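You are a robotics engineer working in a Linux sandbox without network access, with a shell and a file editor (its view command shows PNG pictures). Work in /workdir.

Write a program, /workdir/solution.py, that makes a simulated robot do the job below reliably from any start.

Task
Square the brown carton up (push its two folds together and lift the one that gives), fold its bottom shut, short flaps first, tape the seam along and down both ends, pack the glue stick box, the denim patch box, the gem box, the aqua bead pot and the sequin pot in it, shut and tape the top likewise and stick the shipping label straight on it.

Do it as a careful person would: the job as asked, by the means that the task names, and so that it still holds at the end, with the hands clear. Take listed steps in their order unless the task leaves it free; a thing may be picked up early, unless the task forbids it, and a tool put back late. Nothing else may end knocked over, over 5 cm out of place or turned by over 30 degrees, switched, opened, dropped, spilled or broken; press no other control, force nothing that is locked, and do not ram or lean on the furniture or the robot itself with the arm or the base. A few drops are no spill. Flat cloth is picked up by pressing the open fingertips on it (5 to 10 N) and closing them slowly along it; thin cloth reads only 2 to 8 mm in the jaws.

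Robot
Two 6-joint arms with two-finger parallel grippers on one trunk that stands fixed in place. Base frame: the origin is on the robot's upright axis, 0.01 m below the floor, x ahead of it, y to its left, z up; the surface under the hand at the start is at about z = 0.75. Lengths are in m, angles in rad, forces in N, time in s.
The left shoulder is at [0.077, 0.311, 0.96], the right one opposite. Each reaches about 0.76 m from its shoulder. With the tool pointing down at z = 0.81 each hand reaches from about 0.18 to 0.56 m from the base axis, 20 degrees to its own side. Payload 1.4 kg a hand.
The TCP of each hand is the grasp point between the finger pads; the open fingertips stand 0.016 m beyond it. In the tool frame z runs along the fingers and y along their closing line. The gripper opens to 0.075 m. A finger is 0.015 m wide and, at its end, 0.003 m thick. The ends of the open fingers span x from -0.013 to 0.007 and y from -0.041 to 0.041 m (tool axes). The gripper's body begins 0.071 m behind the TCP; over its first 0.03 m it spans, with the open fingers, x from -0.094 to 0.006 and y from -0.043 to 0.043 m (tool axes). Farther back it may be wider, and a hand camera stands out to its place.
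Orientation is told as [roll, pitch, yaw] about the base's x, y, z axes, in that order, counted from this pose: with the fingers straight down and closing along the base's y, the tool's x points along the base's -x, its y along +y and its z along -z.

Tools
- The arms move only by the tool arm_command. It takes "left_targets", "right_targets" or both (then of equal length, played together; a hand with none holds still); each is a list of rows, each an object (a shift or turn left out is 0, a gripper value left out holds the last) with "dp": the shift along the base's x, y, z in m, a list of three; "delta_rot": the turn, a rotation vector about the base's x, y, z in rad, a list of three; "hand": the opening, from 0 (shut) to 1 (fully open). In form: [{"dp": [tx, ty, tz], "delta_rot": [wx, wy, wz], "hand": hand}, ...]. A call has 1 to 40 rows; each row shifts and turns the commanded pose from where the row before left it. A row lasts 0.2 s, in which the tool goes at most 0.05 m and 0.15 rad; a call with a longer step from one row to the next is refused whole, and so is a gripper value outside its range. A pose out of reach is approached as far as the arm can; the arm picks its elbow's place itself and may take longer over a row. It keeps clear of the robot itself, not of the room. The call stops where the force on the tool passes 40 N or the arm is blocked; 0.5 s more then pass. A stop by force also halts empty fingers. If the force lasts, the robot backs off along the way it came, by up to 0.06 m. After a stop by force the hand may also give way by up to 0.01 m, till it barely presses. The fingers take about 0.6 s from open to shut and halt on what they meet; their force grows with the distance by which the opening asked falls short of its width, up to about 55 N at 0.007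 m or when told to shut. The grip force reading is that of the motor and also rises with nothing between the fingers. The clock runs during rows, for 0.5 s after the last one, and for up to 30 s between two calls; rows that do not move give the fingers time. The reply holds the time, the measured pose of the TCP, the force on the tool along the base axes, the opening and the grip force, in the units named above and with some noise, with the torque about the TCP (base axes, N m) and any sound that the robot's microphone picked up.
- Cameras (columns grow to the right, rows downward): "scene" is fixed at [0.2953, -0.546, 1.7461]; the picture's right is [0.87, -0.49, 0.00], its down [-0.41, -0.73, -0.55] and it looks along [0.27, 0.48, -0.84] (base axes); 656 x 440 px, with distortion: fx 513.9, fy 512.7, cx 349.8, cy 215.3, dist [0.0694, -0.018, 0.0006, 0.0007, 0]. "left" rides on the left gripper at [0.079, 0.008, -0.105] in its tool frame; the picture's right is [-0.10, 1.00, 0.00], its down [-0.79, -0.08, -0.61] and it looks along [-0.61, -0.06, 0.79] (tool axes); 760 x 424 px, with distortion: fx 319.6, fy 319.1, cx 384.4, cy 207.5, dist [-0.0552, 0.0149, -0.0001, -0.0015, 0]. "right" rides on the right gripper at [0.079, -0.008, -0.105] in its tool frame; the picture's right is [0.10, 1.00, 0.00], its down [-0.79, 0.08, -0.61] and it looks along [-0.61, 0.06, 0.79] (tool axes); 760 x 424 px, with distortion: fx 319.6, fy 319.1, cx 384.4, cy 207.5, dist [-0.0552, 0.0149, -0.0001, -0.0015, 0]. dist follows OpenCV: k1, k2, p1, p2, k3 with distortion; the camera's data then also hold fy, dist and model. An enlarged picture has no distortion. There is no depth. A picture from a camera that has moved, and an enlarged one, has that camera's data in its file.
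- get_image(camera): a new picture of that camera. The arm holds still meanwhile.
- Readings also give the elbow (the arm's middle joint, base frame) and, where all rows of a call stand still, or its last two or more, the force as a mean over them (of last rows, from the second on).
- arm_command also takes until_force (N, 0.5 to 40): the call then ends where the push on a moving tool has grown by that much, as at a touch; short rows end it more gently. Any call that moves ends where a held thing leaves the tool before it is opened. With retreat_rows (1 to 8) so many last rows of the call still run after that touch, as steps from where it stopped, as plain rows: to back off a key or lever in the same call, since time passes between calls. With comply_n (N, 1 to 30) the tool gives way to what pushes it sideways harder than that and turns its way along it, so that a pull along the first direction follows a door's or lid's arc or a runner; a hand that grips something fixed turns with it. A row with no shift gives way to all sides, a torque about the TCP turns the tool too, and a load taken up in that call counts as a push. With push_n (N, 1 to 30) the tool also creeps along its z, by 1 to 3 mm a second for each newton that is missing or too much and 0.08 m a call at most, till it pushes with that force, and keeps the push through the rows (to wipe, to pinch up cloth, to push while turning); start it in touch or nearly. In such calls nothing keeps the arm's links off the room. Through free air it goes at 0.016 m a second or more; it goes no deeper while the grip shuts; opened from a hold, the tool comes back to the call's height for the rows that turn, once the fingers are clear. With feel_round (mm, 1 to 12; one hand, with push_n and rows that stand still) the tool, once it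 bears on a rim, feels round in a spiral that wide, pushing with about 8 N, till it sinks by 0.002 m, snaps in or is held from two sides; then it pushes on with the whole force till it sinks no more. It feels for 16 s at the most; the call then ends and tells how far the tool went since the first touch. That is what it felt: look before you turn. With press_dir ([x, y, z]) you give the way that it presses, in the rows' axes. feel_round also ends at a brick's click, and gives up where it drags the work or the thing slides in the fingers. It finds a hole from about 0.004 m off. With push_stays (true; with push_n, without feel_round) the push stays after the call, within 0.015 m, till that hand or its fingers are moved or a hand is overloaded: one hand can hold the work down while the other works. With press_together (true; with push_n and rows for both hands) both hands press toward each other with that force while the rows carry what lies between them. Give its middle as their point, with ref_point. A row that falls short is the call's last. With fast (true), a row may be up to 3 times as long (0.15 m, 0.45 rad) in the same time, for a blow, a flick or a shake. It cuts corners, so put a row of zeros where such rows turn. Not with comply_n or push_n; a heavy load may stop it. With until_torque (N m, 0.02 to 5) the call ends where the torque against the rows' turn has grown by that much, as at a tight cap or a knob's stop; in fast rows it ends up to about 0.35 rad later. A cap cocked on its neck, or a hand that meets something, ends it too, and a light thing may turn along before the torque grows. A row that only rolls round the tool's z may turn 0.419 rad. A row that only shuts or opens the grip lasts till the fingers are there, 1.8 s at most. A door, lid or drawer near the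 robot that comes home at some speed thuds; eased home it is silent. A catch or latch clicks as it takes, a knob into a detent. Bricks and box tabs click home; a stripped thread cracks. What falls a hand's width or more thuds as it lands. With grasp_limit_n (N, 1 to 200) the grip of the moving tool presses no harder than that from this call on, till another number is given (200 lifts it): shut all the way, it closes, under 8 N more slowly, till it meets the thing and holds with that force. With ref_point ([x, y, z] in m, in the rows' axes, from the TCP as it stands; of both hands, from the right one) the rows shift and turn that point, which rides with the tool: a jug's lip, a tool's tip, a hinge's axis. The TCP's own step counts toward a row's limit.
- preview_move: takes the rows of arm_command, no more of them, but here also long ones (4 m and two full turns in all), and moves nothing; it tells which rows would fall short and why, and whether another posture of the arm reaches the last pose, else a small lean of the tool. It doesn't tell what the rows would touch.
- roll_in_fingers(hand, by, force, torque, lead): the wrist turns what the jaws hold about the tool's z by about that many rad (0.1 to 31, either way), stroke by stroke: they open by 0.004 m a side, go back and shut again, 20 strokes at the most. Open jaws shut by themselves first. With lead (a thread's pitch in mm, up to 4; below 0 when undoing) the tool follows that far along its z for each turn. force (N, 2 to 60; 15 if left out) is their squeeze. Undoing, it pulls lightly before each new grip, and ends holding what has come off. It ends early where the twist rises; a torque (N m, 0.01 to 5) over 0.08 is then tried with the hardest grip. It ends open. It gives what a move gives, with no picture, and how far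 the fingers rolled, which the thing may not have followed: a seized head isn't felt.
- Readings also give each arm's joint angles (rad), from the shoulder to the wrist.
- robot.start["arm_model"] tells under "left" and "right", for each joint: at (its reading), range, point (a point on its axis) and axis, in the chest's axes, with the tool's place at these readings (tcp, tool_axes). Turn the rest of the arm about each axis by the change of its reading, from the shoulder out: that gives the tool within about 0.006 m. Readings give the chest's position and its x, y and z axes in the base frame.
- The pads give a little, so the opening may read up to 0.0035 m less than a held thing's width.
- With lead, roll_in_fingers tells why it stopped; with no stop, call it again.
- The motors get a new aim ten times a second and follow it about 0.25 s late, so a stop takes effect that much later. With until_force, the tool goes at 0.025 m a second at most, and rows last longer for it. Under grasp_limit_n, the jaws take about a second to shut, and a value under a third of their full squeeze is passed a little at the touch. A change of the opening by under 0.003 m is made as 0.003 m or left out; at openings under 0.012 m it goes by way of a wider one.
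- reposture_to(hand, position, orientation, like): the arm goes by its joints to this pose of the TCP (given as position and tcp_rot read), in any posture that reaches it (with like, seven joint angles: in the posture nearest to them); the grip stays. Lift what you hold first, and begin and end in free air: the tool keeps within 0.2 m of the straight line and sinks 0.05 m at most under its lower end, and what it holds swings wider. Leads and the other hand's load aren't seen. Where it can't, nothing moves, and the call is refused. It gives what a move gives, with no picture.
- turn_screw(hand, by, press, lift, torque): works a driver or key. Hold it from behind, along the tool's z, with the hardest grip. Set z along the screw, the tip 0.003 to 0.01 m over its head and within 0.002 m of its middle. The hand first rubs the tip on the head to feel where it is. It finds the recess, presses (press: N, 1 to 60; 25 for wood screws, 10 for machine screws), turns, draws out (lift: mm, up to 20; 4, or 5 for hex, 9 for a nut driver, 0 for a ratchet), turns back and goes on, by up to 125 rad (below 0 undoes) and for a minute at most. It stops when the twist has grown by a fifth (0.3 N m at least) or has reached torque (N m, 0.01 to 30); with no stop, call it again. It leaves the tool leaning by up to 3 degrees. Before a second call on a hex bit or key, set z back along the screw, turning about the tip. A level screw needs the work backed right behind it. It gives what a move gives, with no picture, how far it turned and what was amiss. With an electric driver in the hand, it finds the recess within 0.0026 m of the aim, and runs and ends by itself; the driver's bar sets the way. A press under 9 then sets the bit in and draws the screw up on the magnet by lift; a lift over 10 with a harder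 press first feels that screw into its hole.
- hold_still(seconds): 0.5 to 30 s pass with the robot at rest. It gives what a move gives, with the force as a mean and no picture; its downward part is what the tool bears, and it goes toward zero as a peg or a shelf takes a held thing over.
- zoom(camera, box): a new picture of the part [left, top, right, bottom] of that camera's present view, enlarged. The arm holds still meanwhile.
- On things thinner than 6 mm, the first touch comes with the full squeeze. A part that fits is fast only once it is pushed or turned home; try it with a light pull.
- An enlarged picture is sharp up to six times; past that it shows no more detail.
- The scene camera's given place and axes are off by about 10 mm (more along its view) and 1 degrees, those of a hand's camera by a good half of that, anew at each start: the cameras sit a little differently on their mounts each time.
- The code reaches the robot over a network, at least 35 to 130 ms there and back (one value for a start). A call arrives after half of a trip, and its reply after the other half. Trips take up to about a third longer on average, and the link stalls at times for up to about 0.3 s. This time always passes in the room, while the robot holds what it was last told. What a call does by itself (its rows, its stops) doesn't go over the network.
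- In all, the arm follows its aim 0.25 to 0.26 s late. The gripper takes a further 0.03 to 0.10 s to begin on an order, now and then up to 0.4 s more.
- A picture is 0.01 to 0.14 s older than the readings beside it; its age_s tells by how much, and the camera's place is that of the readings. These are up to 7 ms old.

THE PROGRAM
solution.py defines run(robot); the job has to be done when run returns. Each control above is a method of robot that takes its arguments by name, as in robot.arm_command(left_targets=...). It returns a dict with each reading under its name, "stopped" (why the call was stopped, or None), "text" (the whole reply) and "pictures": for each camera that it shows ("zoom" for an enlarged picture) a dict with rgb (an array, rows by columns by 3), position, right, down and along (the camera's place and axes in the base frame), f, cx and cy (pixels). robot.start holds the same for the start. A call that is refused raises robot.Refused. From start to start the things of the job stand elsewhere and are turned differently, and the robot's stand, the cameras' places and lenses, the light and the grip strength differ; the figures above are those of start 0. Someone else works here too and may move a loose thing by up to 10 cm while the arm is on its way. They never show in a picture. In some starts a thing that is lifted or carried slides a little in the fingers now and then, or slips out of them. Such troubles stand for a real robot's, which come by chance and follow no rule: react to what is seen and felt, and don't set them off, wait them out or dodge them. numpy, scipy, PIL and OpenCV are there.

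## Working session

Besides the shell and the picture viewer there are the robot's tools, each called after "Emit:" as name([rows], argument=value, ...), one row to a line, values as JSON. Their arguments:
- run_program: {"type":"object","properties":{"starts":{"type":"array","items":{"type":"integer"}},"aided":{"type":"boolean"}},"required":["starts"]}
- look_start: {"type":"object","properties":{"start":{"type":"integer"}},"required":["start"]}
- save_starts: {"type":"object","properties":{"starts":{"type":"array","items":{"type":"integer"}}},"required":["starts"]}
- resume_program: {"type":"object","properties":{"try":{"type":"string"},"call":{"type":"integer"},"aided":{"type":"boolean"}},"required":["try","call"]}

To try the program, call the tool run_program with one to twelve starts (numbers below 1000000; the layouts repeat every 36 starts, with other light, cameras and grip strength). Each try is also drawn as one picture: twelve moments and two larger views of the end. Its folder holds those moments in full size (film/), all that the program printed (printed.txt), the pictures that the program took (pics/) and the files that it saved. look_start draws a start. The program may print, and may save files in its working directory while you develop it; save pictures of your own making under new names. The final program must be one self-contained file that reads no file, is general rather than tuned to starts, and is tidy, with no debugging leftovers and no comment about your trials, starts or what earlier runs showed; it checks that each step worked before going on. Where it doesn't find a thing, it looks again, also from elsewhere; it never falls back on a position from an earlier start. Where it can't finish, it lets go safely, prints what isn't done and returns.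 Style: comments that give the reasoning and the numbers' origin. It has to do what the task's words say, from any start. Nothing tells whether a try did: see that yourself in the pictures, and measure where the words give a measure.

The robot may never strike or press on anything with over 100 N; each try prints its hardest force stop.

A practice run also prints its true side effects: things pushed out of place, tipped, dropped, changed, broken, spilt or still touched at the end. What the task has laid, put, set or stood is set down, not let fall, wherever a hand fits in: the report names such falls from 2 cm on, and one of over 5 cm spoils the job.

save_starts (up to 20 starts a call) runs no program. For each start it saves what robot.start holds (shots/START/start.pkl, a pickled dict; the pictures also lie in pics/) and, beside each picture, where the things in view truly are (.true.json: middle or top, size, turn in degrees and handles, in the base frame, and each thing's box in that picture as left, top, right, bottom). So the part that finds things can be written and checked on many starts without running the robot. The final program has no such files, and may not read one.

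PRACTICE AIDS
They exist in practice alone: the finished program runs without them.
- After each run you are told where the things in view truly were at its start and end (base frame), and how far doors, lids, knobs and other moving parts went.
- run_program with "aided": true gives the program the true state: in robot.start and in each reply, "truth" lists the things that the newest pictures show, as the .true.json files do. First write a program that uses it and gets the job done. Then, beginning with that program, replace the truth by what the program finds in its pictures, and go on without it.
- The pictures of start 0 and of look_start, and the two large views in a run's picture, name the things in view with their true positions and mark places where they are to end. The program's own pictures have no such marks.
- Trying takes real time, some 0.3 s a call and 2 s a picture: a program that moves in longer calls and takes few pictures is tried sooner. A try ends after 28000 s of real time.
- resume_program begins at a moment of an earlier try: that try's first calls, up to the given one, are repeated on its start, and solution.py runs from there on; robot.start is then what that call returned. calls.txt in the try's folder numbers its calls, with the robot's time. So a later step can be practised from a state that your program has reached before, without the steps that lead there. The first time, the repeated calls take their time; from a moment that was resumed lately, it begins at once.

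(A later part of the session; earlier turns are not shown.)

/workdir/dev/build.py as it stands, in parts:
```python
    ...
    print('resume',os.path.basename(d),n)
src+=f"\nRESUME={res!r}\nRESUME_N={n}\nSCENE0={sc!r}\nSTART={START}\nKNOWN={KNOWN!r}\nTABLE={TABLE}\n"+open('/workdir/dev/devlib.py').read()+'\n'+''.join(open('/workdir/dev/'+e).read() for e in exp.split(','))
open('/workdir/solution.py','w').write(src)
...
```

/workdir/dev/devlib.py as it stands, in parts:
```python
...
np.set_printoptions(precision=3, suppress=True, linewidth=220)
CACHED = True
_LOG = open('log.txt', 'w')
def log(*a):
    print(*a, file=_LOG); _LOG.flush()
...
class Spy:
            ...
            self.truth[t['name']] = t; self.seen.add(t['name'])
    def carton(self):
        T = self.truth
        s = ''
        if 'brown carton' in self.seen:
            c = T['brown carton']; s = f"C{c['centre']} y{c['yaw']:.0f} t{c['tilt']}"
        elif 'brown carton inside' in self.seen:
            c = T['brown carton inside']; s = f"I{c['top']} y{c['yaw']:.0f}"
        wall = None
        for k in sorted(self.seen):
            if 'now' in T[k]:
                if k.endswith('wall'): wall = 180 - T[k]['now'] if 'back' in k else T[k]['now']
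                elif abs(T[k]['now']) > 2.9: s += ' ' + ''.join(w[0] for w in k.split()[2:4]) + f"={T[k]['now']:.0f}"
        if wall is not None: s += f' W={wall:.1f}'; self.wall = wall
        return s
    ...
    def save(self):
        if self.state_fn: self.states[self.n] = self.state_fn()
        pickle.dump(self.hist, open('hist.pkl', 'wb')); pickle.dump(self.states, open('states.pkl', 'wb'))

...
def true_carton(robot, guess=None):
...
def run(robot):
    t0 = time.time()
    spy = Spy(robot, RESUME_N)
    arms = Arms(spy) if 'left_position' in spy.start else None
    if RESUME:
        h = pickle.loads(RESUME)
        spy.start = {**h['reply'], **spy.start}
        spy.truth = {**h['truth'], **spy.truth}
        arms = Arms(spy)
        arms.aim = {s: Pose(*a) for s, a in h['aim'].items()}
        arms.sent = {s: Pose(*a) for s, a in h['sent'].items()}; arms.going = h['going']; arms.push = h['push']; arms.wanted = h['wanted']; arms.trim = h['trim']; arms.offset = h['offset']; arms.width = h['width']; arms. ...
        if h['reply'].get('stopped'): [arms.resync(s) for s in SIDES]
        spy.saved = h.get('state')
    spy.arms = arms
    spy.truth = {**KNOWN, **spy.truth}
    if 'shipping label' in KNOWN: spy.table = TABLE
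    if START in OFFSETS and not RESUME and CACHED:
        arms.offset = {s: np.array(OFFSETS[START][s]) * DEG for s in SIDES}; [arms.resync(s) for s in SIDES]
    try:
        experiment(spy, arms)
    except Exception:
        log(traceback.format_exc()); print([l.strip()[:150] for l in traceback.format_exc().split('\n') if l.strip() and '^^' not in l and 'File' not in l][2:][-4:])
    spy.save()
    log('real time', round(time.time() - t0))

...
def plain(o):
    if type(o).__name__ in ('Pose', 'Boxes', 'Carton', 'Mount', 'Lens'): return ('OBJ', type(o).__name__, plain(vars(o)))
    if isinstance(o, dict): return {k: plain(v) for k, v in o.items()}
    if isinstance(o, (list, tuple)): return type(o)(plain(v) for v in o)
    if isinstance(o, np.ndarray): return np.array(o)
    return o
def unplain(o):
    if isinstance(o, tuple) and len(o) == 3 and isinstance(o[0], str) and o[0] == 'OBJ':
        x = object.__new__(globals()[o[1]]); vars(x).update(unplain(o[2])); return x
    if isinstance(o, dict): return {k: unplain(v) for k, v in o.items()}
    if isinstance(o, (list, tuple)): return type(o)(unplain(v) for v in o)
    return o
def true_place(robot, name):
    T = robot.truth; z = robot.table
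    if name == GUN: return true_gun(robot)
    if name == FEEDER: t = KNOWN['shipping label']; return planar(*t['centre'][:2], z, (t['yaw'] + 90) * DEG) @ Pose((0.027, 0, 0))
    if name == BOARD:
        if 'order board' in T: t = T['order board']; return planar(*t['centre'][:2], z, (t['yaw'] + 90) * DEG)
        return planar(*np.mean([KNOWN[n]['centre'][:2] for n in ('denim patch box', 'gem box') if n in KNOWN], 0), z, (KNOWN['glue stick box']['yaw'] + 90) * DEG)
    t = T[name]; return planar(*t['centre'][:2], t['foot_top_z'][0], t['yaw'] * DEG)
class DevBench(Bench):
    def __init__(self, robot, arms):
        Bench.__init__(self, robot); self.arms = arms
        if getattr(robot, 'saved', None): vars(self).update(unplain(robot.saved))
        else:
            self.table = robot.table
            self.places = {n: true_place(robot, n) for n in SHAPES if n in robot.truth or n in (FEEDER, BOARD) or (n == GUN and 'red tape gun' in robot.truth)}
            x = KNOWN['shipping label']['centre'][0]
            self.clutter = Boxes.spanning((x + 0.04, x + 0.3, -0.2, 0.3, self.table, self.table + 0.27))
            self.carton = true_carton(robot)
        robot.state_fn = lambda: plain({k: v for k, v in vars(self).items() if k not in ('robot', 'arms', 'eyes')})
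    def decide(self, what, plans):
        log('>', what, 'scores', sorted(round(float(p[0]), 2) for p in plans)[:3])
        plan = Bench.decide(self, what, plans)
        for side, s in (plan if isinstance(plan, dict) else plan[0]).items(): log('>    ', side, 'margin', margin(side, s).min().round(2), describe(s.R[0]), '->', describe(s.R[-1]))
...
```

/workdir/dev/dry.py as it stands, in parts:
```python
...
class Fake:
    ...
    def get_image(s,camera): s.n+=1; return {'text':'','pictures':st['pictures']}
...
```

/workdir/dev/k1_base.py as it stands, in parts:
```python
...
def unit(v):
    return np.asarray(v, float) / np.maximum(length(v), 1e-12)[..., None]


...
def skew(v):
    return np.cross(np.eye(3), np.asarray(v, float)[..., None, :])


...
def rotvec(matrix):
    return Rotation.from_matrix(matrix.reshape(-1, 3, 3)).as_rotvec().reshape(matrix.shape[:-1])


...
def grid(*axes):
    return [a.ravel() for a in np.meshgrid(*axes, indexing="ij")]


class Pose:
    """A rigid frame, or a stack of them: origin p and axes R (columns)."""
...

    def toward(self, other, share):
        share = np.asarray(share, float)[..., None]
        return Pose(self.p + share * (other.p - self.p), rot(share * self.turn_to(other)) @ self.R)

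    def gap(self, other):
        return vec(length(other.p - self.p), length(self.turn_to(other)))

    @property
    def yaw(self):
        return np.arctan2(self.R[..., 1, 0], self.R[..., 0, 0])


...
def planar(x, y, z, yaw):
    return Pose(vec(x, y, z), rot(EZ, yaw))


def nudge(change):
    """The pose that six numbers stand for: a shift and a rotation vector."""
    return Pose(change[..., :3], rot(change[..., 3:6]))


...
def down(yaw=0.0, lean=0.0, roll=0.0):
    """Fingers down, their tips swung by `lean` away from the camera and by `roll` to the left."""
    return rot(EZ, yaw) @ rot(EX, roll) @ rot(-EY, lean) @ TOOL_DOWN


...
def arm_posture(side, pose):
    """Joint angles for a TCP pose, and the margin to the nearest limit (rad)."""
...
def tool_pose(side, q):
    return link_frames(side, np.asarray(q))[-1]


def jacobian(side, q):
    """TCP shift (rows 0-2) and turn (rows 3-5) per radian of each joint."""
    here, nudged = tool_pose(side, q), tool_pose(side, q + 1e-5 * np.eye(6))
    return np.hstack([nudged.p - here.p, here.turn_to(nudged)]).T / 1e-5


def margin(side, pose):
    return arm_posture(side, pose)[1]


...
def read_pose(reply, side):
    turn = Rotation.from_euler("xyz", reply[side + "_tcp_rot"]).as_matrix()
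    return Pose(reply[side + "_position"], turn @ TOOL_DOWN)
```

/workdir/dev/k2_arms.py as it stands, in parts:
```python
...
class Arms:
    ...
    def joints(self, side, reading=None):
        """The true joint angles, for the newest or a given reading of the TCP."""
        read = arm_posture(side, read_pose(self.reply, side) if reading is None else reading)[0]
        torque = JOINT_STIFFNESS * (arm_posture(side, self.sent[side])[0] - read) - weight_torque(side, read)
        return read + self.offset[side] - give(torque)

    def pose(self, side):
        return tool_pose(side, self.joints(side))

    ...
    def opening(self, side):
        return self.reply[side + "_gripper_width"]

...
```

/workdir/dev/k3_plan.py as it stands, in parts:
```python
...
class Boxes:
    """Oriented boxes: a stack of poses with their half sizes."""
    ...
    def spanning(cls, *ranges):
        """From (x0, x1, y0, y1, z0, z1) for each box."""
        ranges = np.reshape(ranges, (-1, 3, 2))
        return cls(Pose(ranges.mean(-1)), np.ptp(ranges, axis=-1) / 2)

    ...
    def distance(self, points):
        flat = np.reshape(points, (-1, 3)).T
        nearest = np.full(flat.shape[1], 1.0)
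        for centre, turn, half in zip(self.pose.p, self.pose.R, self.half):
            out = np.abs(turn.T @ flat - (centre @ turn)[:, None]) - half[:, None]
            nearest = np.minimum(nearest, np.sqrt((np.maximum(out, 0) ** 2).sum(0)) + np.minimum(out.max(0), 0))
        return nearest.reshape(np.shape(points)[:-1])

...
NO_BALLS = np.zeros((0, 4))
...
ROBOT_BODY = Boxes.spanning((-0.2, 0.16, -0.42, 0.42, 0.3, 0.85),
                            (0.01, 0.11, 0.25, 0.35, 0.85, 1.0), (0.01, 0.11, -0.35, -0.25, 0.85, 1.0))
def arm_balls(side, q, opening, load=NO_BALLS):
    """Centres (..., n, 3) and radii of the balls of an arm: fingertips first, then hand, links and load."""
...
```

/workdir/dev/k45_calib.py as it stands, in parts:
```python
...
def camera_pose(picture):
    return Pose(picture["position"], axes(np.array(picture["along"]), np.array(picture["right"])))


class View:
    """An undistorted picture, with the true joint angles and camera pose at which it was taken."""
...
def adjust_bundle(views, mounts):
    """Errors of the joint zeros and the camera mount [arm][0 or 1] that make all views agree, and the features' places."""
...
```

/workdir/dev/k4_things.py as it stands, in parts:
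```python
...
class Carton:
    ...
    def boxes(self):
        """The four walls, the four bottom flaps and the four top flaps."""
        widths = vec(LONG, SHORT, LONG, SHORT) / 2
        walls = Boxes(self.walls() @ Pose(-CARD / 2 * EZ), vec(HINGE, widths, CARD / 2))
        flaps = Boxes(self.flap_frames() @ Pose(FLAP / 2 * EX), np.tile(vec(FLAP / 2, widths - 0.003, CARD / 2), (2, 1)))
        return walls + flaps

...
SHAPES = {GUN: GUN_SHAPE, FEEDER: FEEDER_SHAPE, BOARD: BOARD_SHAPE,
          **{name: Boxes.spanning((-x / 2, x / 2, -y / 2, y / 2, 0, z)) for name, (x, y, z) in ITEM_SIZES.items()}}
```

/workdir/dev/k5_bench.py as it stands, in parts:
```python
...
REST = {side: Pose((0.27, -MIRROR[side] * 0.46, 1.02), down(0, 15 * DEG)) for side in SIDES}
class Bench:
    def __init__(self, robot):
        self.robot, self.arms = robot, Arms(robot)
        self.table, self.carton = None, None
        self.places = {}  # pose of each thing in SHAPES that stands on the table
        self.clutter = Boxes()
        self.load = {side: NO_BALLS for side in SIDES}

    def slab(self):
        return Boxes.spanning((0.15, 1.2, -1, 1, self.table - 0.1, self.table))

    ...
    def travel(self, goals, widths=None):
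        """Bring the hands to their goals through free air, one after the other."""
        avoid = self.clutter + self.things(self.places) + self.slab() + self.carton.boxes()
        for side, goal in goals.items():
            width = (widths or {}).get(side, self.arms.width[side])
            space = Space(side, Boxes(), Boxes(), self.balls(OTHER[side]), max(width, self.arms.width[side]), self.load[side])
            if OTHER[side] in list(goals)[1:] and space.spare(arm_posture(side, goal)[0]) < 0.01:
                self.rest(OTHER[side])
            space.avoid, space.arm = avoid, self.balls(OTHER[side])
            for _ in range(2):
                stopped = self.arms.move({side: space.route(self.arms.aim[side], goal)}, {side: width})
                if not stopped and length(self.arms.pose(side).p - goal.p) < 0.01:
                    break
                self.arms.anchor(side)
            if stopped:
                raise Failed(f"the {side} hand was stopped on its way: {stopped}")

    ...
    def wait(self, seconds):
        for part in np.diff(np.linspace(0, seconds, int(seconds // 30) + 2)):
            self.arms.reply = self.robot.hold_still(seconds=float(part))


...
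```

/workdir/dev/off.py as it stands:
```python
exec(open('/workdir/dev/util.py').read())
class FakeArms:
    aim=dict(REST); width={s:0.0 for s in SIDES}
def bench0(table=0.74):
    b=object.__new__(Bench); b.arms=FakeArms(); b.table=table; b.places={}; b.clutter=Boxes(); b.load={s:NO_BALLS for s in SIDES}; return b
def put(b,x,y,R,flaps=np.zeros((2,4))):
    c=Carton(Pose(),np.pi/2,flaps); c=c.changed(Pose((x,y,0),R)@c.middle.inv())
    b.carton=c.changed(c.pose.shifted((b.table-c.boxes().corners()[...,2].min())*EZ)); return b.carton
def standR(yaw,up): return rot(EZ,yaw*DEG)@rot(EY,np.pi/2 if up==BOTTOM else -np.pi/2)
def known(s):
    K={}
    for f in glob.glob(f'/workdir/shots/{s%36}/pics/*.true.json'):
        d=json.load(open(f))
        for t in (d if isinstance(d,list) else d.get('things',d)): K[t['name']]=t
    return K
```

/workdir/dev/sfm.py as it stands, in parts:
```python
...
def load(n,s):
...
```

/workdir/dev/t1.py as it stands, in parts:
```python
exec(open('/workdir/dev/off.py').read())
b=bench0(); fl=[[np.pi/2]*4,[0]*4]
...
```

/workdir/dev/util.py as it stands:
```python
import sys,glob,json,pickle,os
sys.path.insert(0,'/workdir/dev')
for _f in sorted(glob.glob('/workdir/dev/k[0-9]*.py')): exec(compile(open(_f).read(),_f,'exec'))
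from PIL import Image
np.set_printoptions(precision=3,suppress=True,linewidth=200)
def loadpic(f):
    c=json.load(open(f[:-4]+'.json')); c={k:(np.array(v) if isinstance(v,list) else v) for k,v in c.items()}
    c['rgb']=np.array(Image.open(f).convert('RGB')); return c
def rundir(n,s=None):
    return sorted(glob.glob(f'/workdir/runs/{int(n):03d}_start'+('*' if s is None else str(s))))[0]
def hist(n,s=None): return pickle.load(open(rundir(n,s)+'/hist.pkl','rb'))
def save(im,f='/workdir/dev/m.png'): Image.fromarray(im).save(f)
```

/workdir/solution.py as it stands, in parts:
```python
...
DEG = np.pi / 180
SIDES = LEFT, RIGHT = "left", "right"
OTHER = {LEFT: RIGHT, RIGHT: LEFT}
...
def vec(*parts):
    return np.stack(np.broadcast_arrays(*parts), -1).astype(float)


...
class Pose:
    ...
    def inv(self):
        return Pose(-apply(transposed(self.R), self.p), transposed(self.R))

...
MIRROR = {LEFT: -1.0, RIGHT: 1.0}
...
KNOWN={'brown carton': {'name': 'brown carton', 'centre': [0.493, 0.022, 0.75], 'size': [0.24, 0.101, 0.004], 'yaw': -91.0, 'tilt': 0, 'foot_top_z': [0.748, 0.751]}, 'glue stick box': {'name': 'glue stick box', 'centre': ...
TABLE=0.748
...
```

```bash
cd /workdir && python3 -c "
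exec(open('dev/off.py').read())
for k in SIDES:
    X=[]
    for s in range(36):
        st=pickle.load(open(f'/workdir/shots/{s}/start.pkl','rb')); m=read_pose(st,k).inv()@camera_pose(st['pictures'][k]); X.append(np.r_[m.p,rotvec(m.R),st['pictures'][k]['f'],st['pictures'][k]['cx'],st['pictures'][k]['cy']])
    print(np.mean(X,0).round(5).tolist(),np.std(X,0).round(5).tolist())
    X=[];last=None
    fs=[f for f in sorted(glob.glob(rundir(19,28)+'/pics/*.png')) if not os.path.basename(f).startswith('000')]; i=0
    for h in hist(19,28):
        if 'left_position' in h: last=h
        if h['call'] in('get_image','zoom'):
            if fs[i].endswith(k+'.png'): m=read_pose(last,k).inv()@camera_pose(json.load(open(fs[i][:-3]+'json'))); X.append(np.r_[m.p,rotvec(m.R)])
            i+=1
    print(np.median(X,0).round(5).tolist(),np.std(X,0).round(5).tolist())
P=[]
for s in range(36):
    st=pickle.load(open(f'/workdir/shots/{s}/start.pkl','rb')); P.append(np.r_[st['left_position'],st['left_tcp_rot'],st['right_position'],st['right_tcp_rot']])
print(np.min(P,0),np.max(P,0))
names=set()
for s in range(36): names|=set(known(s))
for h in hist(19,28)+hist(19,35):
    for t in h.get('truth') or []:
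        if t['name'] not in names and 'carton' not in t['name']: print(t); names.add(t['name'])
print(names)
"
```

```text
[0.07864, 0.00799, -0.10538, -0.49627, -0.54735, 1.60185, 319.6, 384.4, 207.5] [0.00017, 0.00014, 0.00017, 0.00116, 0.00128, 0.00122, 0.0, 0.0, 0.0]
[0.07865, 0.00784, -0.10528, -0.4952, -0.54644, 1.60183] [0.00033, 0.00042, 0.00032, 0.00215, 0.00319, 0.00289]
[0.0794, -0.00726, -0.10483, -0.53341, -0.48347, 1.4157, 319.6, 384.4, 207.5] [0.00016, 0.00019, 0.00016, 0.00099, 0.00109, 0.00087, 0.0, 0.0, 0.0]
[0.07934, -0.00737, -0.10479, -0.53516, -0.48386, 1.4158] [0.00043, 0.00077, 0.00046, 0.00401, 0.00398, 0.00473]
[ 0.169  0.155  0.947 -0.017 -0.008 -0.022  0.261 -0.459  0.947 -0.012 -0.012 -0.014] [0.381 0.617 1.031 0.019 0.025 0.016 0.34  0.025 0.997 0.014 0.024 0.024]
{'name': 'label feeder', 'centre': [0.699, -0.266, 0.785], 'size': [0.12, 0.118, 0.075], 'yaw': -87.0, 'tilt': 0, 'foot_top_z': [0.748, 0.823]}
{'name': 'yellow backdrop cloth', 'centre': [0.556, -0.753, 0.774], 'corners': [[0.499, -0.645, 0.748], [0.495, -0.832, 0.766], [0.613, -0.863, 0.751], [0.637, -0.729, 0.76]], 'top_z': 0.838, 'own_corners': [[0.499, -0.645, 0.748], [0.561, -0.709, 0.748], [0.614, -0.81, 0.776], [0.599, -0.701, 0.764]], 'lies_open': 0.18}
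{'brown carton front top flap', 'brown carton front bottom flap', 'brown carton back wall', 'brown carton', 'yellow backdrop cloth', 'brown carton left top flap', 'denim patch box', 'brown carton right wall', 'shipping label', 'brown carton left wall', 'brown carton inside', 'brown carton back bottom flap', 'aqua bead pot', 'brown carton back top flap', 'glue stick box', 'brown carton right top flap', 'denim shorts', 'red tape gun', 'label feeder', 'gem box', 'brown carton left bottom flap', 'brown carton right bottom flap', 'order board', 'sequin pot'}
```

```bash
cd /workdir && cat > dev/c2.py <<'EOF'
exec(open('/workdir/dev/off.py').read())
for s in (28,35):
    print(s,{tuple(t['centre']) for h in hist(19,s) for t in h.get('truth') or [] if 'cloth' in t['name']})
st=pickle.load(open('/workdir/shots/0/start.pkl','rb')); M={k:read_pose(st,k).inv()@camera_pose(st['pictures'][k]) for k in SIDES}
rng=np.random.default_rng(1)
Q=np.round(rng.uniform((-40,-50,40,-75,15,-105),(50,50,160,75,165,105),(200000,6))/5)*5*DEG
T=tool_pose(RIGHT,Q); ok=(T.p[:,2]>0.91)&(T.p[:,2]<1.12)&(T.p[:,0]<0.48)&(T.p[:,0]>0.22)&(T.p[:,1]<-0.1)&(T.p[:,1]>-0.56)&(margin(RIGHT,T)>0.2)&(np.abs(arm_posture(RIGHT,T)[0]-Q).max(1)<0.01)&(T.R[:,2,2]<-0.15)
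Q=Q[ok]; c,r=arm_balls(RIGHT,Q,0)
ok=((c[...,2]-r).min(1)>0.875)&((c[...,0]+r).max(1)<0.52)&((c[...,1]+r).max(1)<-0.05)&((c[...,1]-r).min(1)>-0.62)&((ROBOT_BODY.distance(c)-r).min(1)>0.04)
Q=Q[ok]; print(len(Q))
def sees(side,Q,pts,m=0):
    C=tool_pose(side,Q)@M[side]; l=C.inv()[:,None]@pts; u=384+320*l[...,0]/l[...,2]; v=207+320*l[...,1]/l[...,2]
    return (l[...,2]>0.1)&(u>m)&(u<760-m)&(v>m)&(v<400-m)&(v<175+1.5*np.abs(u-385)),unit(C.p[:,None]-pts)[...,2]
cells=vec(*grid(np.arange(0.22,0.8,0.04),np.arange(-0.7,0.6,0.04)),0.76)
S=0
for side in SIDES:
    v,up=sees(side,Q,cells,10); S=S+v*np.clip((up-0.35)/0.3,0,1)
pick=[];cov=np.zeros(len(cells))
for k in range(5):
    i=(1-np.exp(-(cov+S))).sum(1).argmax(); pick.append(i); cov+=S[i]
leaf=vec(*grid((0.7,0.82),(-0.15,0,0.15,0.25),(0.82,0.95)))
fr=np.minimum(sees(RIGHT,Q,leaf)[0].mean(1),sees(LEFT,Q,leaf)[0].mean(1))
def A(side,q):
    J=jacobian(side,q); T=tool_pose(side,q); C=T@M[side]; a=np.zeros((6,31)); p=C.p-(0.75,0,0.9); a[:,:6]=np.eye(6); a[:3,3:6]=-skew(p); a[:3,6]=p
    o=7+12*SIDES.index(side); a[:3,o:o+6]=J[:3]-skew(C.p-T.p)@J[3:]; a[3:,o:o+6]=J[3:]; a[:3,o+6:o+9]=C.R; a[3:,o+9:o+12]=C.R
    return a/POSE_ERROR[:,None]
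cand=np.flatnonzero(fr>0.75); print(len(cand)); cand=np.r_[pick,cand[:1500]]
I=np.array([sum(A(s,Q[i]).T@A(s,Q[i]) for s in SIDES) for i in cand])
W=0
for _ in range(60):
    for side in SIDES:
        P=Pose((rng.uniform(.33,.55),-MIRROR[side]*rng.uniform(0,0.3),rng.uniform(.77,.95)),down(rng.uniform(-1,1),rng.uniform(0,.8),rng.uniform(-.6,.6)))
        a=np.zeros((3,31)); o=7+12*SIDES.index(side); a[:,o:o+6]=jacobian(side,arm_posture(side,P)[0])[:3]; W=W+a.T@a/120
H0=np.diag(np.r_[[1]*7,np.tile(np.r_[ZERO_ERROR,MOUNT_ERROR],2)]**-2.0)+(I[:5]*(fr[pick]>0.5)[:,None,None]).sum(0)
sel=[]
for k in range(27):
    if k>=9: sel.pop(0)
    H=H0+sum(I[j] for j in sel); c=np.einsum('nij,ji->n',np.linalg.inv(H+I),W); c[:5]=9; c[sel]=9; sel.append(c.argmin())
print('tcp rms mm',np.sqrt(c.min())*1000)
pick+=list(cand[sel]); cov=S[pick].sum(0); print(np.round(cov).astype(int).reshape(15,-1))
rest=list(pick); cur=arm_posture(RIGHT,REST[RIGHT])[0]
while rest:
    i=min(rest,key=lambda i:np.abs(Q[i]-cur).sum()); rest.remove(i); cur=Q[i]; T=tool_pose(RIGHT,cur); print(np.round(cur/DEG).astype(int).tolist(),T.p,T.R[:,2].round(2),round(fr[i],2),i in pick[:5])
EOF
python3 dev/c2.py
```

```text
28 set()
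35 {(0.556, -0.753, 0.774)}
9003
1076
tcp rms mm 0.9019194679630622
[[ 1  2  2  3  3  3  4  4  5  6  6  5  6  6  6  6  6  6  6  6  6  6  6  6  5  6  5  5  4  4  3  3  3]
 [ 2  3  3  3  3  4  5  5  6  7  6  5  5  7  6  7  6  6  6  6  7  6  7  5  5  6  6  6  5  4  4  3  3]
 [ 3  3  3  3  4  4  6  6  6  7  7  7  6  6  7  8  7  6  6  7  8  7  6  6  7  7  7  6  6  6  4  4  3]
 [ 3  3  3  4  5  5  6  6  6  8  7  7  7  7  7  8  8  7  7  8  8  7  7  7  7  7  8  6  6  6  5  4  4]
 [ 3  3  4  5  5  5  6  7  8  8  7  7  8  8  7  7  9 11 10  8  7  7  8  8  7  7  8  8  7  6  5  5  5]
 [ 3  3  5  5  5  5  8  8  8  9  7  7  7  9 10 11 11 13 13 11 10 10  8  7  7  7  9  8  8  8  5  5  5]
 [ 3  4  5  5  6  7  8  8  8  8  9  9  8 11 11 11 11 11 11 11 12 11 11  9 10  9  8  8  8  8  7  6  5]
 [ 4  4  5  7  7  7  8  8  8 10 11  9 10 11 11 11 11 10 10 11 11 11 11 10  9 11 10  8  8  8  7  7  6]
 [ 5  5  6  6  7  7  7  7  8  9 10 10 11 11 12 13 13 13 13 13 13 12 11 11 10 11  9  8  7  7  7  7  6]
 [ 3  6  6  6  7  7  7  7  8 10  9  9 11 12 12 13 13 12 12 13 13 12 12 11  9  9 10  8  7  7  7  7  6]
 [ 4  5  6  6  6  7  7  9  8  9 10 10 10 11 12 13 14 13 13 14 13 12 11 10 10 10  9  8  9  7  7  6  6]
 [ 4  4  5  6  6  7  7  8  7  8  9  9 10 11 11 13 14 14 14 14 13 11 11 10  9  8  8  7  8  7  7  6  6]
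 [ 3  4  4  5  6  6  6  7  8  6  8  9 10 10 11 13 13 13 13 13 13 12 10 10  9  8  6  7  7  6  6  6  5]
 [ 3  4  4  4  5  6  7  6  7  7  8  9  9 11 11 12 13 12 13 13 12 11 11  9  9  8  7  7  6  7  6  5  4]
 [ 2  3  4  4  4  4  5  6  6  6  7  9 10 10 11 11 12 12 12 12 11 11 10 10  9  7  6  7  6  5  4  4  4]]
[-40, -10, 95, 65, 75, -60] [ 0.306 -0.498  1.078] [ 0.54 -0.11 -0.84] 0.81 False
[-30, 0, 85, 75, 95, -75] [ 0.316 -0.514  1.079] [ 0.25 -0.25 -0.94] 0.0 True
[30, 0, 80, 75, 80, -15] [ 0.323 -0.128  1.09 ] [ 0.27  0.36 -0.89] 0.88 False
[20, 20, 55, 75, 80, -15] [ 0.443 -0.142  1.101] [ 0.4   0.33 -0.85] 0.88 False
[25, 10, 65, 75, 95, 55] [ 0.401 -0.117  1.118] [ 0.49  0.13 -0.86] 0.94 False
[25, -5, 95, 70, 80, 60] [ 0.304 -0.113  1.058] [ 0.23  0.3  -0.93] 0.5 True
[5, 0, 105, 70, 20, 55] [ 0.3  -0.11  1.12] [-0.05  0.94 -0.34] 0.38 True
[-40, 0, 150, 70, 15, 35] [ 0.25  -0.241  0.994] [ 0.49  0.85 -0.2 ] 0.94 False
[-40, -20, 155, -10, 25, -45] [ 0.354 -0.367  0.953] [ 0.85  0.47 -0.24] 0.88 False
[-35, -15, 150, -35, 65, -40] [ 0.409 -0.49   1.01 ] [ 0.97 -0.17 -0.16] 0.88 False
[50, -15, 150, -15, 130, 10] [ 0.346 -0.117  0.944] [ 0.92  0.1  -0.38] 1.0 False
[30, 10, 160, -65, 120, -100] [ 0.431 -0.225  0.946] [ 0.97 -0.01 -0.22] 0.81 False
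[45, -20, 125, 60, 145, -95] [ 0.33  -0.258  1.075] [ 0.68 -0.47 -0.55] 0.44 True
[45, -20, 120, 55, 150, -90] [ 0.341 -0.254  1.117] [ 0.76 -0.46 -0.45] 1.0 True
```

```bash
cd /workdir && df -h . | tail -1 && free -g | head -2 && python3 - <<'EOF'
s=open('dev/k5_bench.py').read()
s=s.replace('''        self.table, self.carton = None, None
        self.places = {}  # pose of each thing in SHAPES that stands on the table
        self.clutter = Boxes()
        self.load = {side: NO_BALLS for side in SIDES}
''','''        self.mounts = {side: read_pose(robot.start, side).inv() @ camera_pose(robot.start["pictures"][side]) for side in SIDES}
        self.table, self.carton = 0.75, None
        self.places = {}  # pose of each thing in SHAPES that stands on the table
        # Until the table has been surveyed, all that is low over it or far back counts as taken.
        self.clutter = Boxes.spanning((0.15, 1.2, -1, 1, 0.7, 0.845), (0.56, 1.2, -1, 1, 0.7, 1.05))
        self.load = {side: NO_BALLS for side in SIDES}

    def view(self, side):
        picture = self.robot.get_image(camera=side)["pictures"][side]
        q = self.arms.joints(side, camera_pose(picture) @ self.mounts[side].inv())
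        return View(picture, side, q, self.mounts[side] @ self.mount_errors[side])

    def views(self, *sides):
        self.wait(0.5)  # a picture is up to 0.14 s older than its readings, so the arms have to be at rest
        return [self.view(side) for side in sides or SIDES]
''')
s=s.replace('''        self.table, self.carton = 0.75, None
''','''        self.mount_errors = dict.fromkeys(SIDES, Pose())
        self.table, self.carton = 0.75, None
''')
s=s.replace("self.slab() + self.carton.boxes()\n","self.slab() + (self.carton.boxes() if self.carton else Boxes())\n")
s+='''

# Joint angles in degrees, mirrored for the two arms. Between them the views cover the whole table, and
# they show the well-textured back of the room with each joint near both ends of its travel.
SURVEY = DEG * np.array([
    (-40, -10, 95, 65, 75, -60), (-30, 0, 85, 75, 95, -75), (30, 0, 80, 75, 80, -15), (20, 20, 55, 75, 80, -15),
    (25, 10, 65, 75, 95, 55), (25, -5, 95, 70, 80, 60), (5, 0, 105, 70, 20, 55), (-40, 0, 150, 70, 15, 35),
    (-40, -20, 155, -10, 25, -45), (-35, -15, 150, -35, 65, -40), (50, -15, 150, -15, 130, 10),
    (30, 10, 160, -65, 120, -100), (45, -20, 125, 60, 145, -95), (0, -10, 100, 60, 130, 0)])


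def calibrate(bench):
    """Look round with both hands and measure the errors of their readings. Returns the corrected views and the features seen."""
    views = []
    bench.rest()
    for q in SURVEY:
        bench.travel({side: tool_pose(side, q) for side in SIDES}, dict.fromkeys(SIDES, 0))
        views += bench.views()
    errors, features = adjust_bundle(views, bench.mounts)
    for side, (zeros, mount) in zip(SIDES, errors):
        bench.arms.offset[side], bench.mount_errors[side] = zeros, nudge(mount)
        bench.arms.aim[side] = bench.arms.pose(side)
        for view in views[SIDES.index(side)::2]:
            view.q = view.q + zeros
            view.pose = tool_pose(side, view.q) @ bench.mounts[side] @ nudge(mount)
    return views, features
'''
open('dev/k5_bench.py','w').write(s)
s=open('dev/devlib.py').read()
s=s.replace("pickle.dump(self.states, open('states.pkl', 'wb'))","pickle.dump(self.states, open('states.pkl', 'wb')); pickle.dump(VIEWLOG, open('views.pkl', 'wb'))")
s=s.replace("CACHED = True","CACHED = False; VIEWLOG = []; TAG = ['']")
s=s.replace('''    def __init__(self, robot, arms):
        Bench.__init__(self, robot); self.arms = arms
        if getattr(robot, 'saved', None): vars(self).update(unplain(robot.saved))
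        else:
            self.table = robot.table
''','''    def __init__(self, robot, arms):
        if getattr(robot, 'saved', None): self.robot = robot; vars(self).update(unplain(robot.saved))
        else: Bench.__init__(self, robot)
        self.arms = arms
        robot.state_fn = lambda: plain({k: v for k, v in vars(self).items() if k not in ('robot', 'arms', 'eyes')})
    def view(self, side):
        v = Bench.view(self, side); r = self.robot
        VIEWLOG.append(dict(n=r.n, tag=TAG[0], side=side, q=v.q, pose=plain(v.pose), truth={k: r.truth[k] for k in r.seen}, opening={s: self.arms.opening(s) for s in SIDES}, other=self.arms.joints(OTHER[side])))
        return v
    def take_truth(self):
            robot = self.robot
            self.table = robot.table
''')
s=s.replace('''            self.carton = true_carton(robot)
        robot.state_fn = lambda: plain({k: v for k, v in vars(self).items() if k not in ('robot', 'arms', 'eyes')})
''','''            robot.seen = set(robot.truth); self.carton = true_carton(robot)
''')
s=s.replace("    spy.truth = {**KNOWN, **spy.truth}\n    if 'shipping label' in KNOWN: spy.table = TABLE\n","")
s=s.replace("    def carton(self):\n        T = self.truth","    @property\n    def table(self): return np.mean([self.truth[k]['foot_top_z'][0] for k in ('order board', 'label feeder') if k in self.truth] or [TABLE])\n    def carton(self):\n        T = self.truth")
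s=s.replace("t = KNOWN['shipping label']; return planar(*t['centre'][:2], z, (t['yaw'] + 90) * DEG) @ Pose((0.027, 0, 0))","t = T['shipping label']; return planar(*t['centre'][:2], z, (t['yaw'] + 90) * DEG) @ Pose((0.027, 0, 0))")
s=s.replace("x = KNOWN['shipping label']['centre'][0]","x = robot.truth['shipping label']['centre'][0]")
open('dev/devlib.py','w').write(s)
EOF
cat > dev/e1.py <<'EOF'
def experiment(robot,A):
    b=DevBench(robot,A); t=time.time()
    V,pts=calibrate(b)
    log('>',len(pts),{s:(A.offset[s]/DEG).round(2).tolist() for s in SIDES},[(b.mount_errors[s].p*1000).round(1) for s in SIDES])
    pickle.dump(pts,open('points.pkl','wb'))
    b.wait(0.5)
    import os; log('> cpus',os.cpu_count(),time.process_time())
EOF
dev/B e1.py 28
```

```text
/dev/vda        252G  2.1G   80G   3% /
               total        used        free      shared  buff/cache   available
Mem:               3           0           3           0           0           3
> 0 {'left': [-0.18, -0.3, 0.09, 2.25, 4.55, -2.29], 'right': [0.01, -0.24, 0.32, 13.69, 13.85, 31.44]} [array([ 64.8,  53.8, -74.6]), array([-41.3,  48.6, -96.1])]
> cpus 2 7.466286638
dry calls 73 worst margin (np.float64(0.081), 44, 'right', array([ 0.275, -0.264,  1.118]))
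```

Emit:
run_program(starts=[0,1,2,3,4,5,6,7,8,9,10,11], aided=true)

```text
start 0: the program ran to its end; ended at 114 s after 73 calls; force stops 0; side effects: none; picture: runs/059_start0/film.png
truly, at the start (base frame, m): brown carton middle [0.478, -0.066, 0.751], turned -73.0 degrees; glue stick box middle [0.406, 0.19, 0.77], turned 91.0 degrees; brown carton inside top [0.435, -0.079, 0.838], turned -73.0 degrees; denim patch box middle [0.486, 0.192, 0.769], turned 91.0 degrees; gem box middle [0.568, 0.193, 0.771], turned 91.0 degrees; aqua bead pot middle [0.647, 0.149, 0.777], turned 91.0 degrees; sequin pot middle [0.645, 0.239, 0.777], turned 91.0 degrees; shipping label middle [0.696, -0.415, 0.825], turned -90.0 degrees; red tape gun middle [0.478, -0.47, 0.779], turned -10.0 degrees; brown carton right bottom flap middle [0.453, -0.288, 0.754], turned to -0.0 degrees (shut 90.0, open 0.0); brown carton back bottom flap middle [0.439, -0.256, 0.761], turned to 0.0 degrees (shut 90.0, open 0.0); brown carton back wall middle [0.528, -0.228, 0.761], turned to 178.0 degrees (shut 90.0, open 0.0); brown carton front bottom flap middle [0.388, -0.094, 0.751], turned to 0.0 degrees (shut 90.0, open 0.0)
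truly, at the end (base frame, m): glue stick box middle [0.406, 0.19, 0.77], turned 91.0 degrees; denim patch box middle [0.486, 0.192, 0.769], turned 91.0 degrees; gem box middle [0.568, 0.193, 0.771], turned 91.0 degrees; aqua bead pot middle [0.647, 0.149, 0.777], turned 91.0 degrees; sequin pot middle [0.645, 0.239, 0.777], turned 91.0 degrees; shipping label middle [0.696, -0.415, 0.825], turned -90.0 degrees; red tape gun middle [0.478, -0.47, 0.779], turned -10.0 degrees; brown carton back bottom flap middle [0.439, -0.256, 0.761], turned to 0.0 degrees (shut 90.0, open 0.0); brown carton back wall middle [0.528, -0.228, 0.761], turned to 178.0 degrees (shut 90.0, open 0.0); order board middle [0.526, 0.192, 0.754], turned 91.0 degrees
truly, parts that move: brown carton right bottom flap turns from 90 (shut) to 0 (open) degrees: -0 at the start, -0 to -0 on the way, -0 at the end; brown carton back bottom flap turns from 90 (shut) to 0 (open) degrees: 0 at the start, 0 to 0 on the way, 0 at the end; brown carton back wall turns from 90 (shut) to 0 (open) degrees: 178 at the start, 178 to 178 on the way, 178 at the end; brown carton front bottom flap turns from 90 (shut) to 0 (open) degrees: 0 at the start, 0 to 0 on the way, 0 at the end; brown carton left bottom flap turns from 90 (shut) to 0 (open) degrees: 0 at the start, 0 to 0 on the way, 0 at the end; brown carton left wall turns from 90 (shut) to 0 (open) degrees: 2 at the start, 2 to 2 on the way, 2 at the end; brown carton left top flap turns from 90 (shut) to 0 (open) degrees: 0 at the start, 0 to 0 on the way, 0 at the end; brown carton front top flap turns from 90 (shut) to 0 (open) degrees: 0 at the start, 0 to 0 on the way, 0 at the end

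start 1: the program ran to its end; ended at 120 s after 75 calls; force stops 0; side effects: none; picture: runs/059_start1/film.png
truly, at the start (base frame, m): brown carton middle [0.354, 0.058, 0.74], turned -66.0 degrees; glue stick box middle [0.521, 0.338, 0.758], turned -89.0 degrees; brown carton inside top [0.313, 0.04, 0.827], turned -66.0 degrees; denim patch box middle [0.441, 0.337, 0.757], turned -89.0 degrees; gem box middle [0.359, 0.335, 0.759], turned -89.0 degrees; aqua bead pot middle [0.281, 0.379, 0.765], turned -89.0 degrees; sequin pot middle [0.282, 0.289, 0.765], turned -89.0 degrees; shipping label middle [0.573, -0.242, 0.813], turned -111.0 degrees; brown carton left bottom flap middle [0.257, 0.054, 0.747], turned to 0.0 degrees (shut 90.0, open 0.0); brown carton front bottom flap middle [0.268, 0.02, 0.74], turned to 0.0 degrees (shut 90.0, open 0.0); brown carton left wall middle [0.339, 0.09, 0.747], turned to 2.0 degrees (shut 90.0, open 0.0); brown carton back bottom flap middle [0.335, -0.136, 0.75], turned to 0.0 degrees (shut 90.0, open 0.0); brown carton back wall middle [0.421, -0.098, 0.75], turned to 178.0 degrees (shut 90.0, open 0.0); brown carton left top flap middle [0.422, 0.126, 0.747], turned to 0.0 degrees (shut 90.0, open 0.0); brown carton right bottom flap middle [0.353, -0.166, 0.743], turned to -0.0 degrees (shut 90.0, open 0.0); brown carton front top flap middle [0.44, 0.095, 0.74], turned to 0.0 degrees (shut 90.0, open 0.0)
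truly, at the end (base frame, m): glue stick box middle [0.521, 0.338, 0.758], turned -89.0 degrees; denim patch box middle [0.441, 0.337, 0.757], turned -89.0 degrees; shipping label middle [0.573, -0.242, 0.813], turned -111.0 degrees; red tape gun middle [0.341, -0.354, 0.767], turned -8.0 degrees; order board middle [0.401, 0.336, 0.742], turned -89.0 degrees; brown carton right bottom flap middle [0.353, -0.166, 0.743], turned to -0.0 degrees (shut 90.0, open 0.0); brown carton back bottom flap middle [0.335, -0.136, 0.75], turned to 0.0 degrees (shut 90.0, open 0.0); label feeder middle [0.598, -0.251, 0.776], turned -111.0 degrees; denim shorts middle [0.619, 0.556, 0.772], its own corners (two of the hem, then the upper outer ends) [[0.604, 0.512, 0.739], [0.734, 0.509, 0.739], [0.743, 0.613, 0.744], [0.597, 0.652, 0.74]], the middle of its top edge [0.696, 0.569, 0.739], 18% lying open
truly, parts that move: brown carton left bottom flap turns from 90 (shut) to 0 (open) degrees: 0 at the start, 0 to 0 on the way, 0 at the end; brown carton front bottom flap turns from 90 (shut) to 0 (open) degrees: 0 at the start, 0 to 0 on the way, 0 at the end; brown carton left wall turns from 90 (shut) to 0 (open) degrees: 2 at the start, 2 to 2 on the way, 2 at the end; brown carton back bottom flap turns from 90 (shut) to 0 (open) degrees: 0 at the start, 0 to 0 on the way, 0 at the end; brown carton back wall turns from 90 (shut) to 0 (open) degrees: 178 at the start, 178 to 178 on the way, 178 at the end; brown carton left top flap turns from 90 (shut) to 0 (open) degrees: 0 at the start, 0 to 0 on the way, 0 at the end; brown carton right bottom flap turns from 90 (shut) to 0 (open) degrees: -0 at the start, -0 to -0 on the way, -0 at the end; brown carton front top flap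 turns from 90 (shut) to 0 (open) degrees: 0 at the start, 0 to 0 on the way, 0 at the end

start 2: the program ran to its end; ended at 128 s after 75 calls; force stops 0; side effects: none; picture: runs/059_start2/film.png
truly, at the start (base frame, m): brown carton middle [0.448, 0.097, 0.743], turned -87.0 degrees; glue stick box middle [0.389, 0.377, 0.761], turned 85.0 degrees; brown carton inside top [0.403, 0.095, 0.83], turned -87.0 degrees; denim patch box middle [0.469, 0.37, 0.76], turned 85.0 degrees; gem box middle [0.55, 0.363, 0.762], turned 85.0 degrees; aqua bead pot middle [0.624, 0.312, 0.768], turned 85.0 degrees; sequin pot middle [0.632, 0.401, 0.768], turned 85.0 degrees; shipping label middle [0.67, -0.236, 0.816], turned -87.0 degrees; brown carton front bottom flap middle [0.354, 0.092, 0.743], turned to 0.0 degrees (shut 90.0, open 0.0); brown carton back bottom flap middle [0.363, -0.077, 0.753], turned to 0.0 degrees (shut 90.0, open 0.0); brown carton left bottom flap middle [0.356, 0.128, 0.75], turned to 0.0 degrees (shut 90.0, open 0.0); brown carton right bottom flap middle [0.369, -0.112, 0.746], turned to -0.0 degrees (shut 90.0, open 0.0); brown carton back wall middle [0.457, -0.072, 0.753], turned to 178.0 degrees (shut 90.0, open 0.0); brown carton left wall middle [0.446, 0.132, 0.75], turned to 2.0 degrees (shut 90.0, open 0.0); brown carton right wall middle [0.459, -0.108, 0.746], turned to 2.0 degrees (shut 90.0, open 0.0); brown carton front top flap middle [0.541, 0.102, 0.743], turned to 0.0 degrees (shut 90.0, open 0.0)
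truly, at the end (base frame, m): glue stick box middle [0.389, 0.377, 0.761], turned 85.0 degrees; brown carton inside top [0.403, 0.095, 0.83], turned -87.0 degrees; denim patch box middle [0.469, 0.37, 0.76], turned 85.0 degrees; gem box middle [0.55, 0.363, 0.762], turned 85.0 degrees; aqua bead pot middle [0.624, 0.312, 0.768], turned 85.0 degrees; sequin pot middle [0.632, 0.401, 0.768], turned 85.0 degrees; shipping label middle [0.67, -0.236, 0.816], turned -87.0 degrees; red tape gun middle [0.449, -0.318, 0.77], turned 3.0 degrees; order board middle [0.508, 0.367, 0.745], turned 85.0 degrees; brown carton left bottom flap middle [0.356, 0.128, 0.75], turned to 0.0 degrees (shut 90.0, open 0.0); brown carton left wall middle [0.446, 0.132, 0.75], turned to 2.0 degrees (shut 90.0, open 0.0); denim shorts middle [0.59, 0.604, 0.775], its own corners (two of the hem, then the upper outer ends) [[0.582, 0.558, 0.742], [0.711, 0.574, 0.742], [0.705, 0.678, 0.747], [0.555, 0.696, 0.743]], the middle of its top edge [0.665, 0.629, 0.742], 18% lying open
truly, parts that move: brown carton front bottom flap turns from 90 (shut) to 0 (open) degrees: 0 at the start, 0 to 0 on the way, 0 at the end; brown carton back bottom flap turns from 90 (shut) to 0 (open) degrees: 0 at the start, 0 to 0 on the way, 0 at the end; brown carton left bottom flap turns from 90 (shut) to 0 (open) degrees: 0 at the start, 0 to 0 on the way, 0 at the end; brown carton right bottom flap turns from 90 (shut) to 0 (open) degrees: -0 at the start, -0 to -0 on the way, -0 at the end; brown carton back wall turns from 90 (shut) to 0 (open) degrees: 178 at the start, 178 to 178 on the way, 178 at the end; brown carton left wall turns from 90 (shut) to 0 (open) degrees: 2 at the start, 2 to 2 on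 the way, 2 at the end; brown carton right wall turns from 90 (shut) to 0 (open) degrees: 2 at the start, 2 to 2 on the way, 2 at the end; brown carton front top flap turns from 90 (shut) to 0 (open) degrees: 0 at the start, 0 to 0 on the way, 0 at the end

start 3: the program ran to its end; ended at 119 s after 73 calls; force stops 0; side effects: none; picture: runs/059_start3/film.png
truly, at the start (base frame, m): brown carton middle [0.378, -0.121, 0.747], turned -98.0 degrees; glue stick box middle [0.629, 0.154, 0.766], turned -100.0 degrees; brown carton inside top [0.334, -0.114, 0.834], turned -98.0 degrees; denim patch box middle [0.55, 0.168, 0.765], turned -100.0 degrees; gem box middle [0.469, 0.183, 0.767], turned -100.0 degrees; aqua bead pot middle [0.4, 0.24, 0.773], turned -100.0 degrees; sequin pot middle [0.385, 0.152, 0.773], turned -100.0 degrees; shipping label middle [0.591, -0.394, 0.821], turned -90.0 degrees; brown carton left bottom flap middle [0.295, -0.073, 0.754], turned to 0.0 degrees (shut 90.0, open 0.0); brown carton front bottom flap middle [0.286, -0.107, 0.747], turned to 0.0 degrees (shut 90.0, open 0.0); brown carton left wall middle [0.384, -0.086, 0.754], turned to 2.0 degrees (shut 90.0, open 0.0); brown carton back bottom flap middle [0.261, -0.275, 0.757], turned to 0.0 degrees (shut 90.0, open 0.0); brown carton back wall middle [0.354, -0.289, 0.757], turned to 178.0 degrees (shut 90.0, open 0.0); brown carton left top flap middle [0.473, -0.099, 0.754], turned to 0.0 degrees (shut 90.0, open 0.0); brown carton front top flap middle [0.471, -0.134, 0.747], turned to 0.0 degrees (shut 90.0, open 0.0); brown carton back top flap middle [0.446, -0.302, 0.757], turned to 0.0 degrees (shut 90.0, open 0.0)
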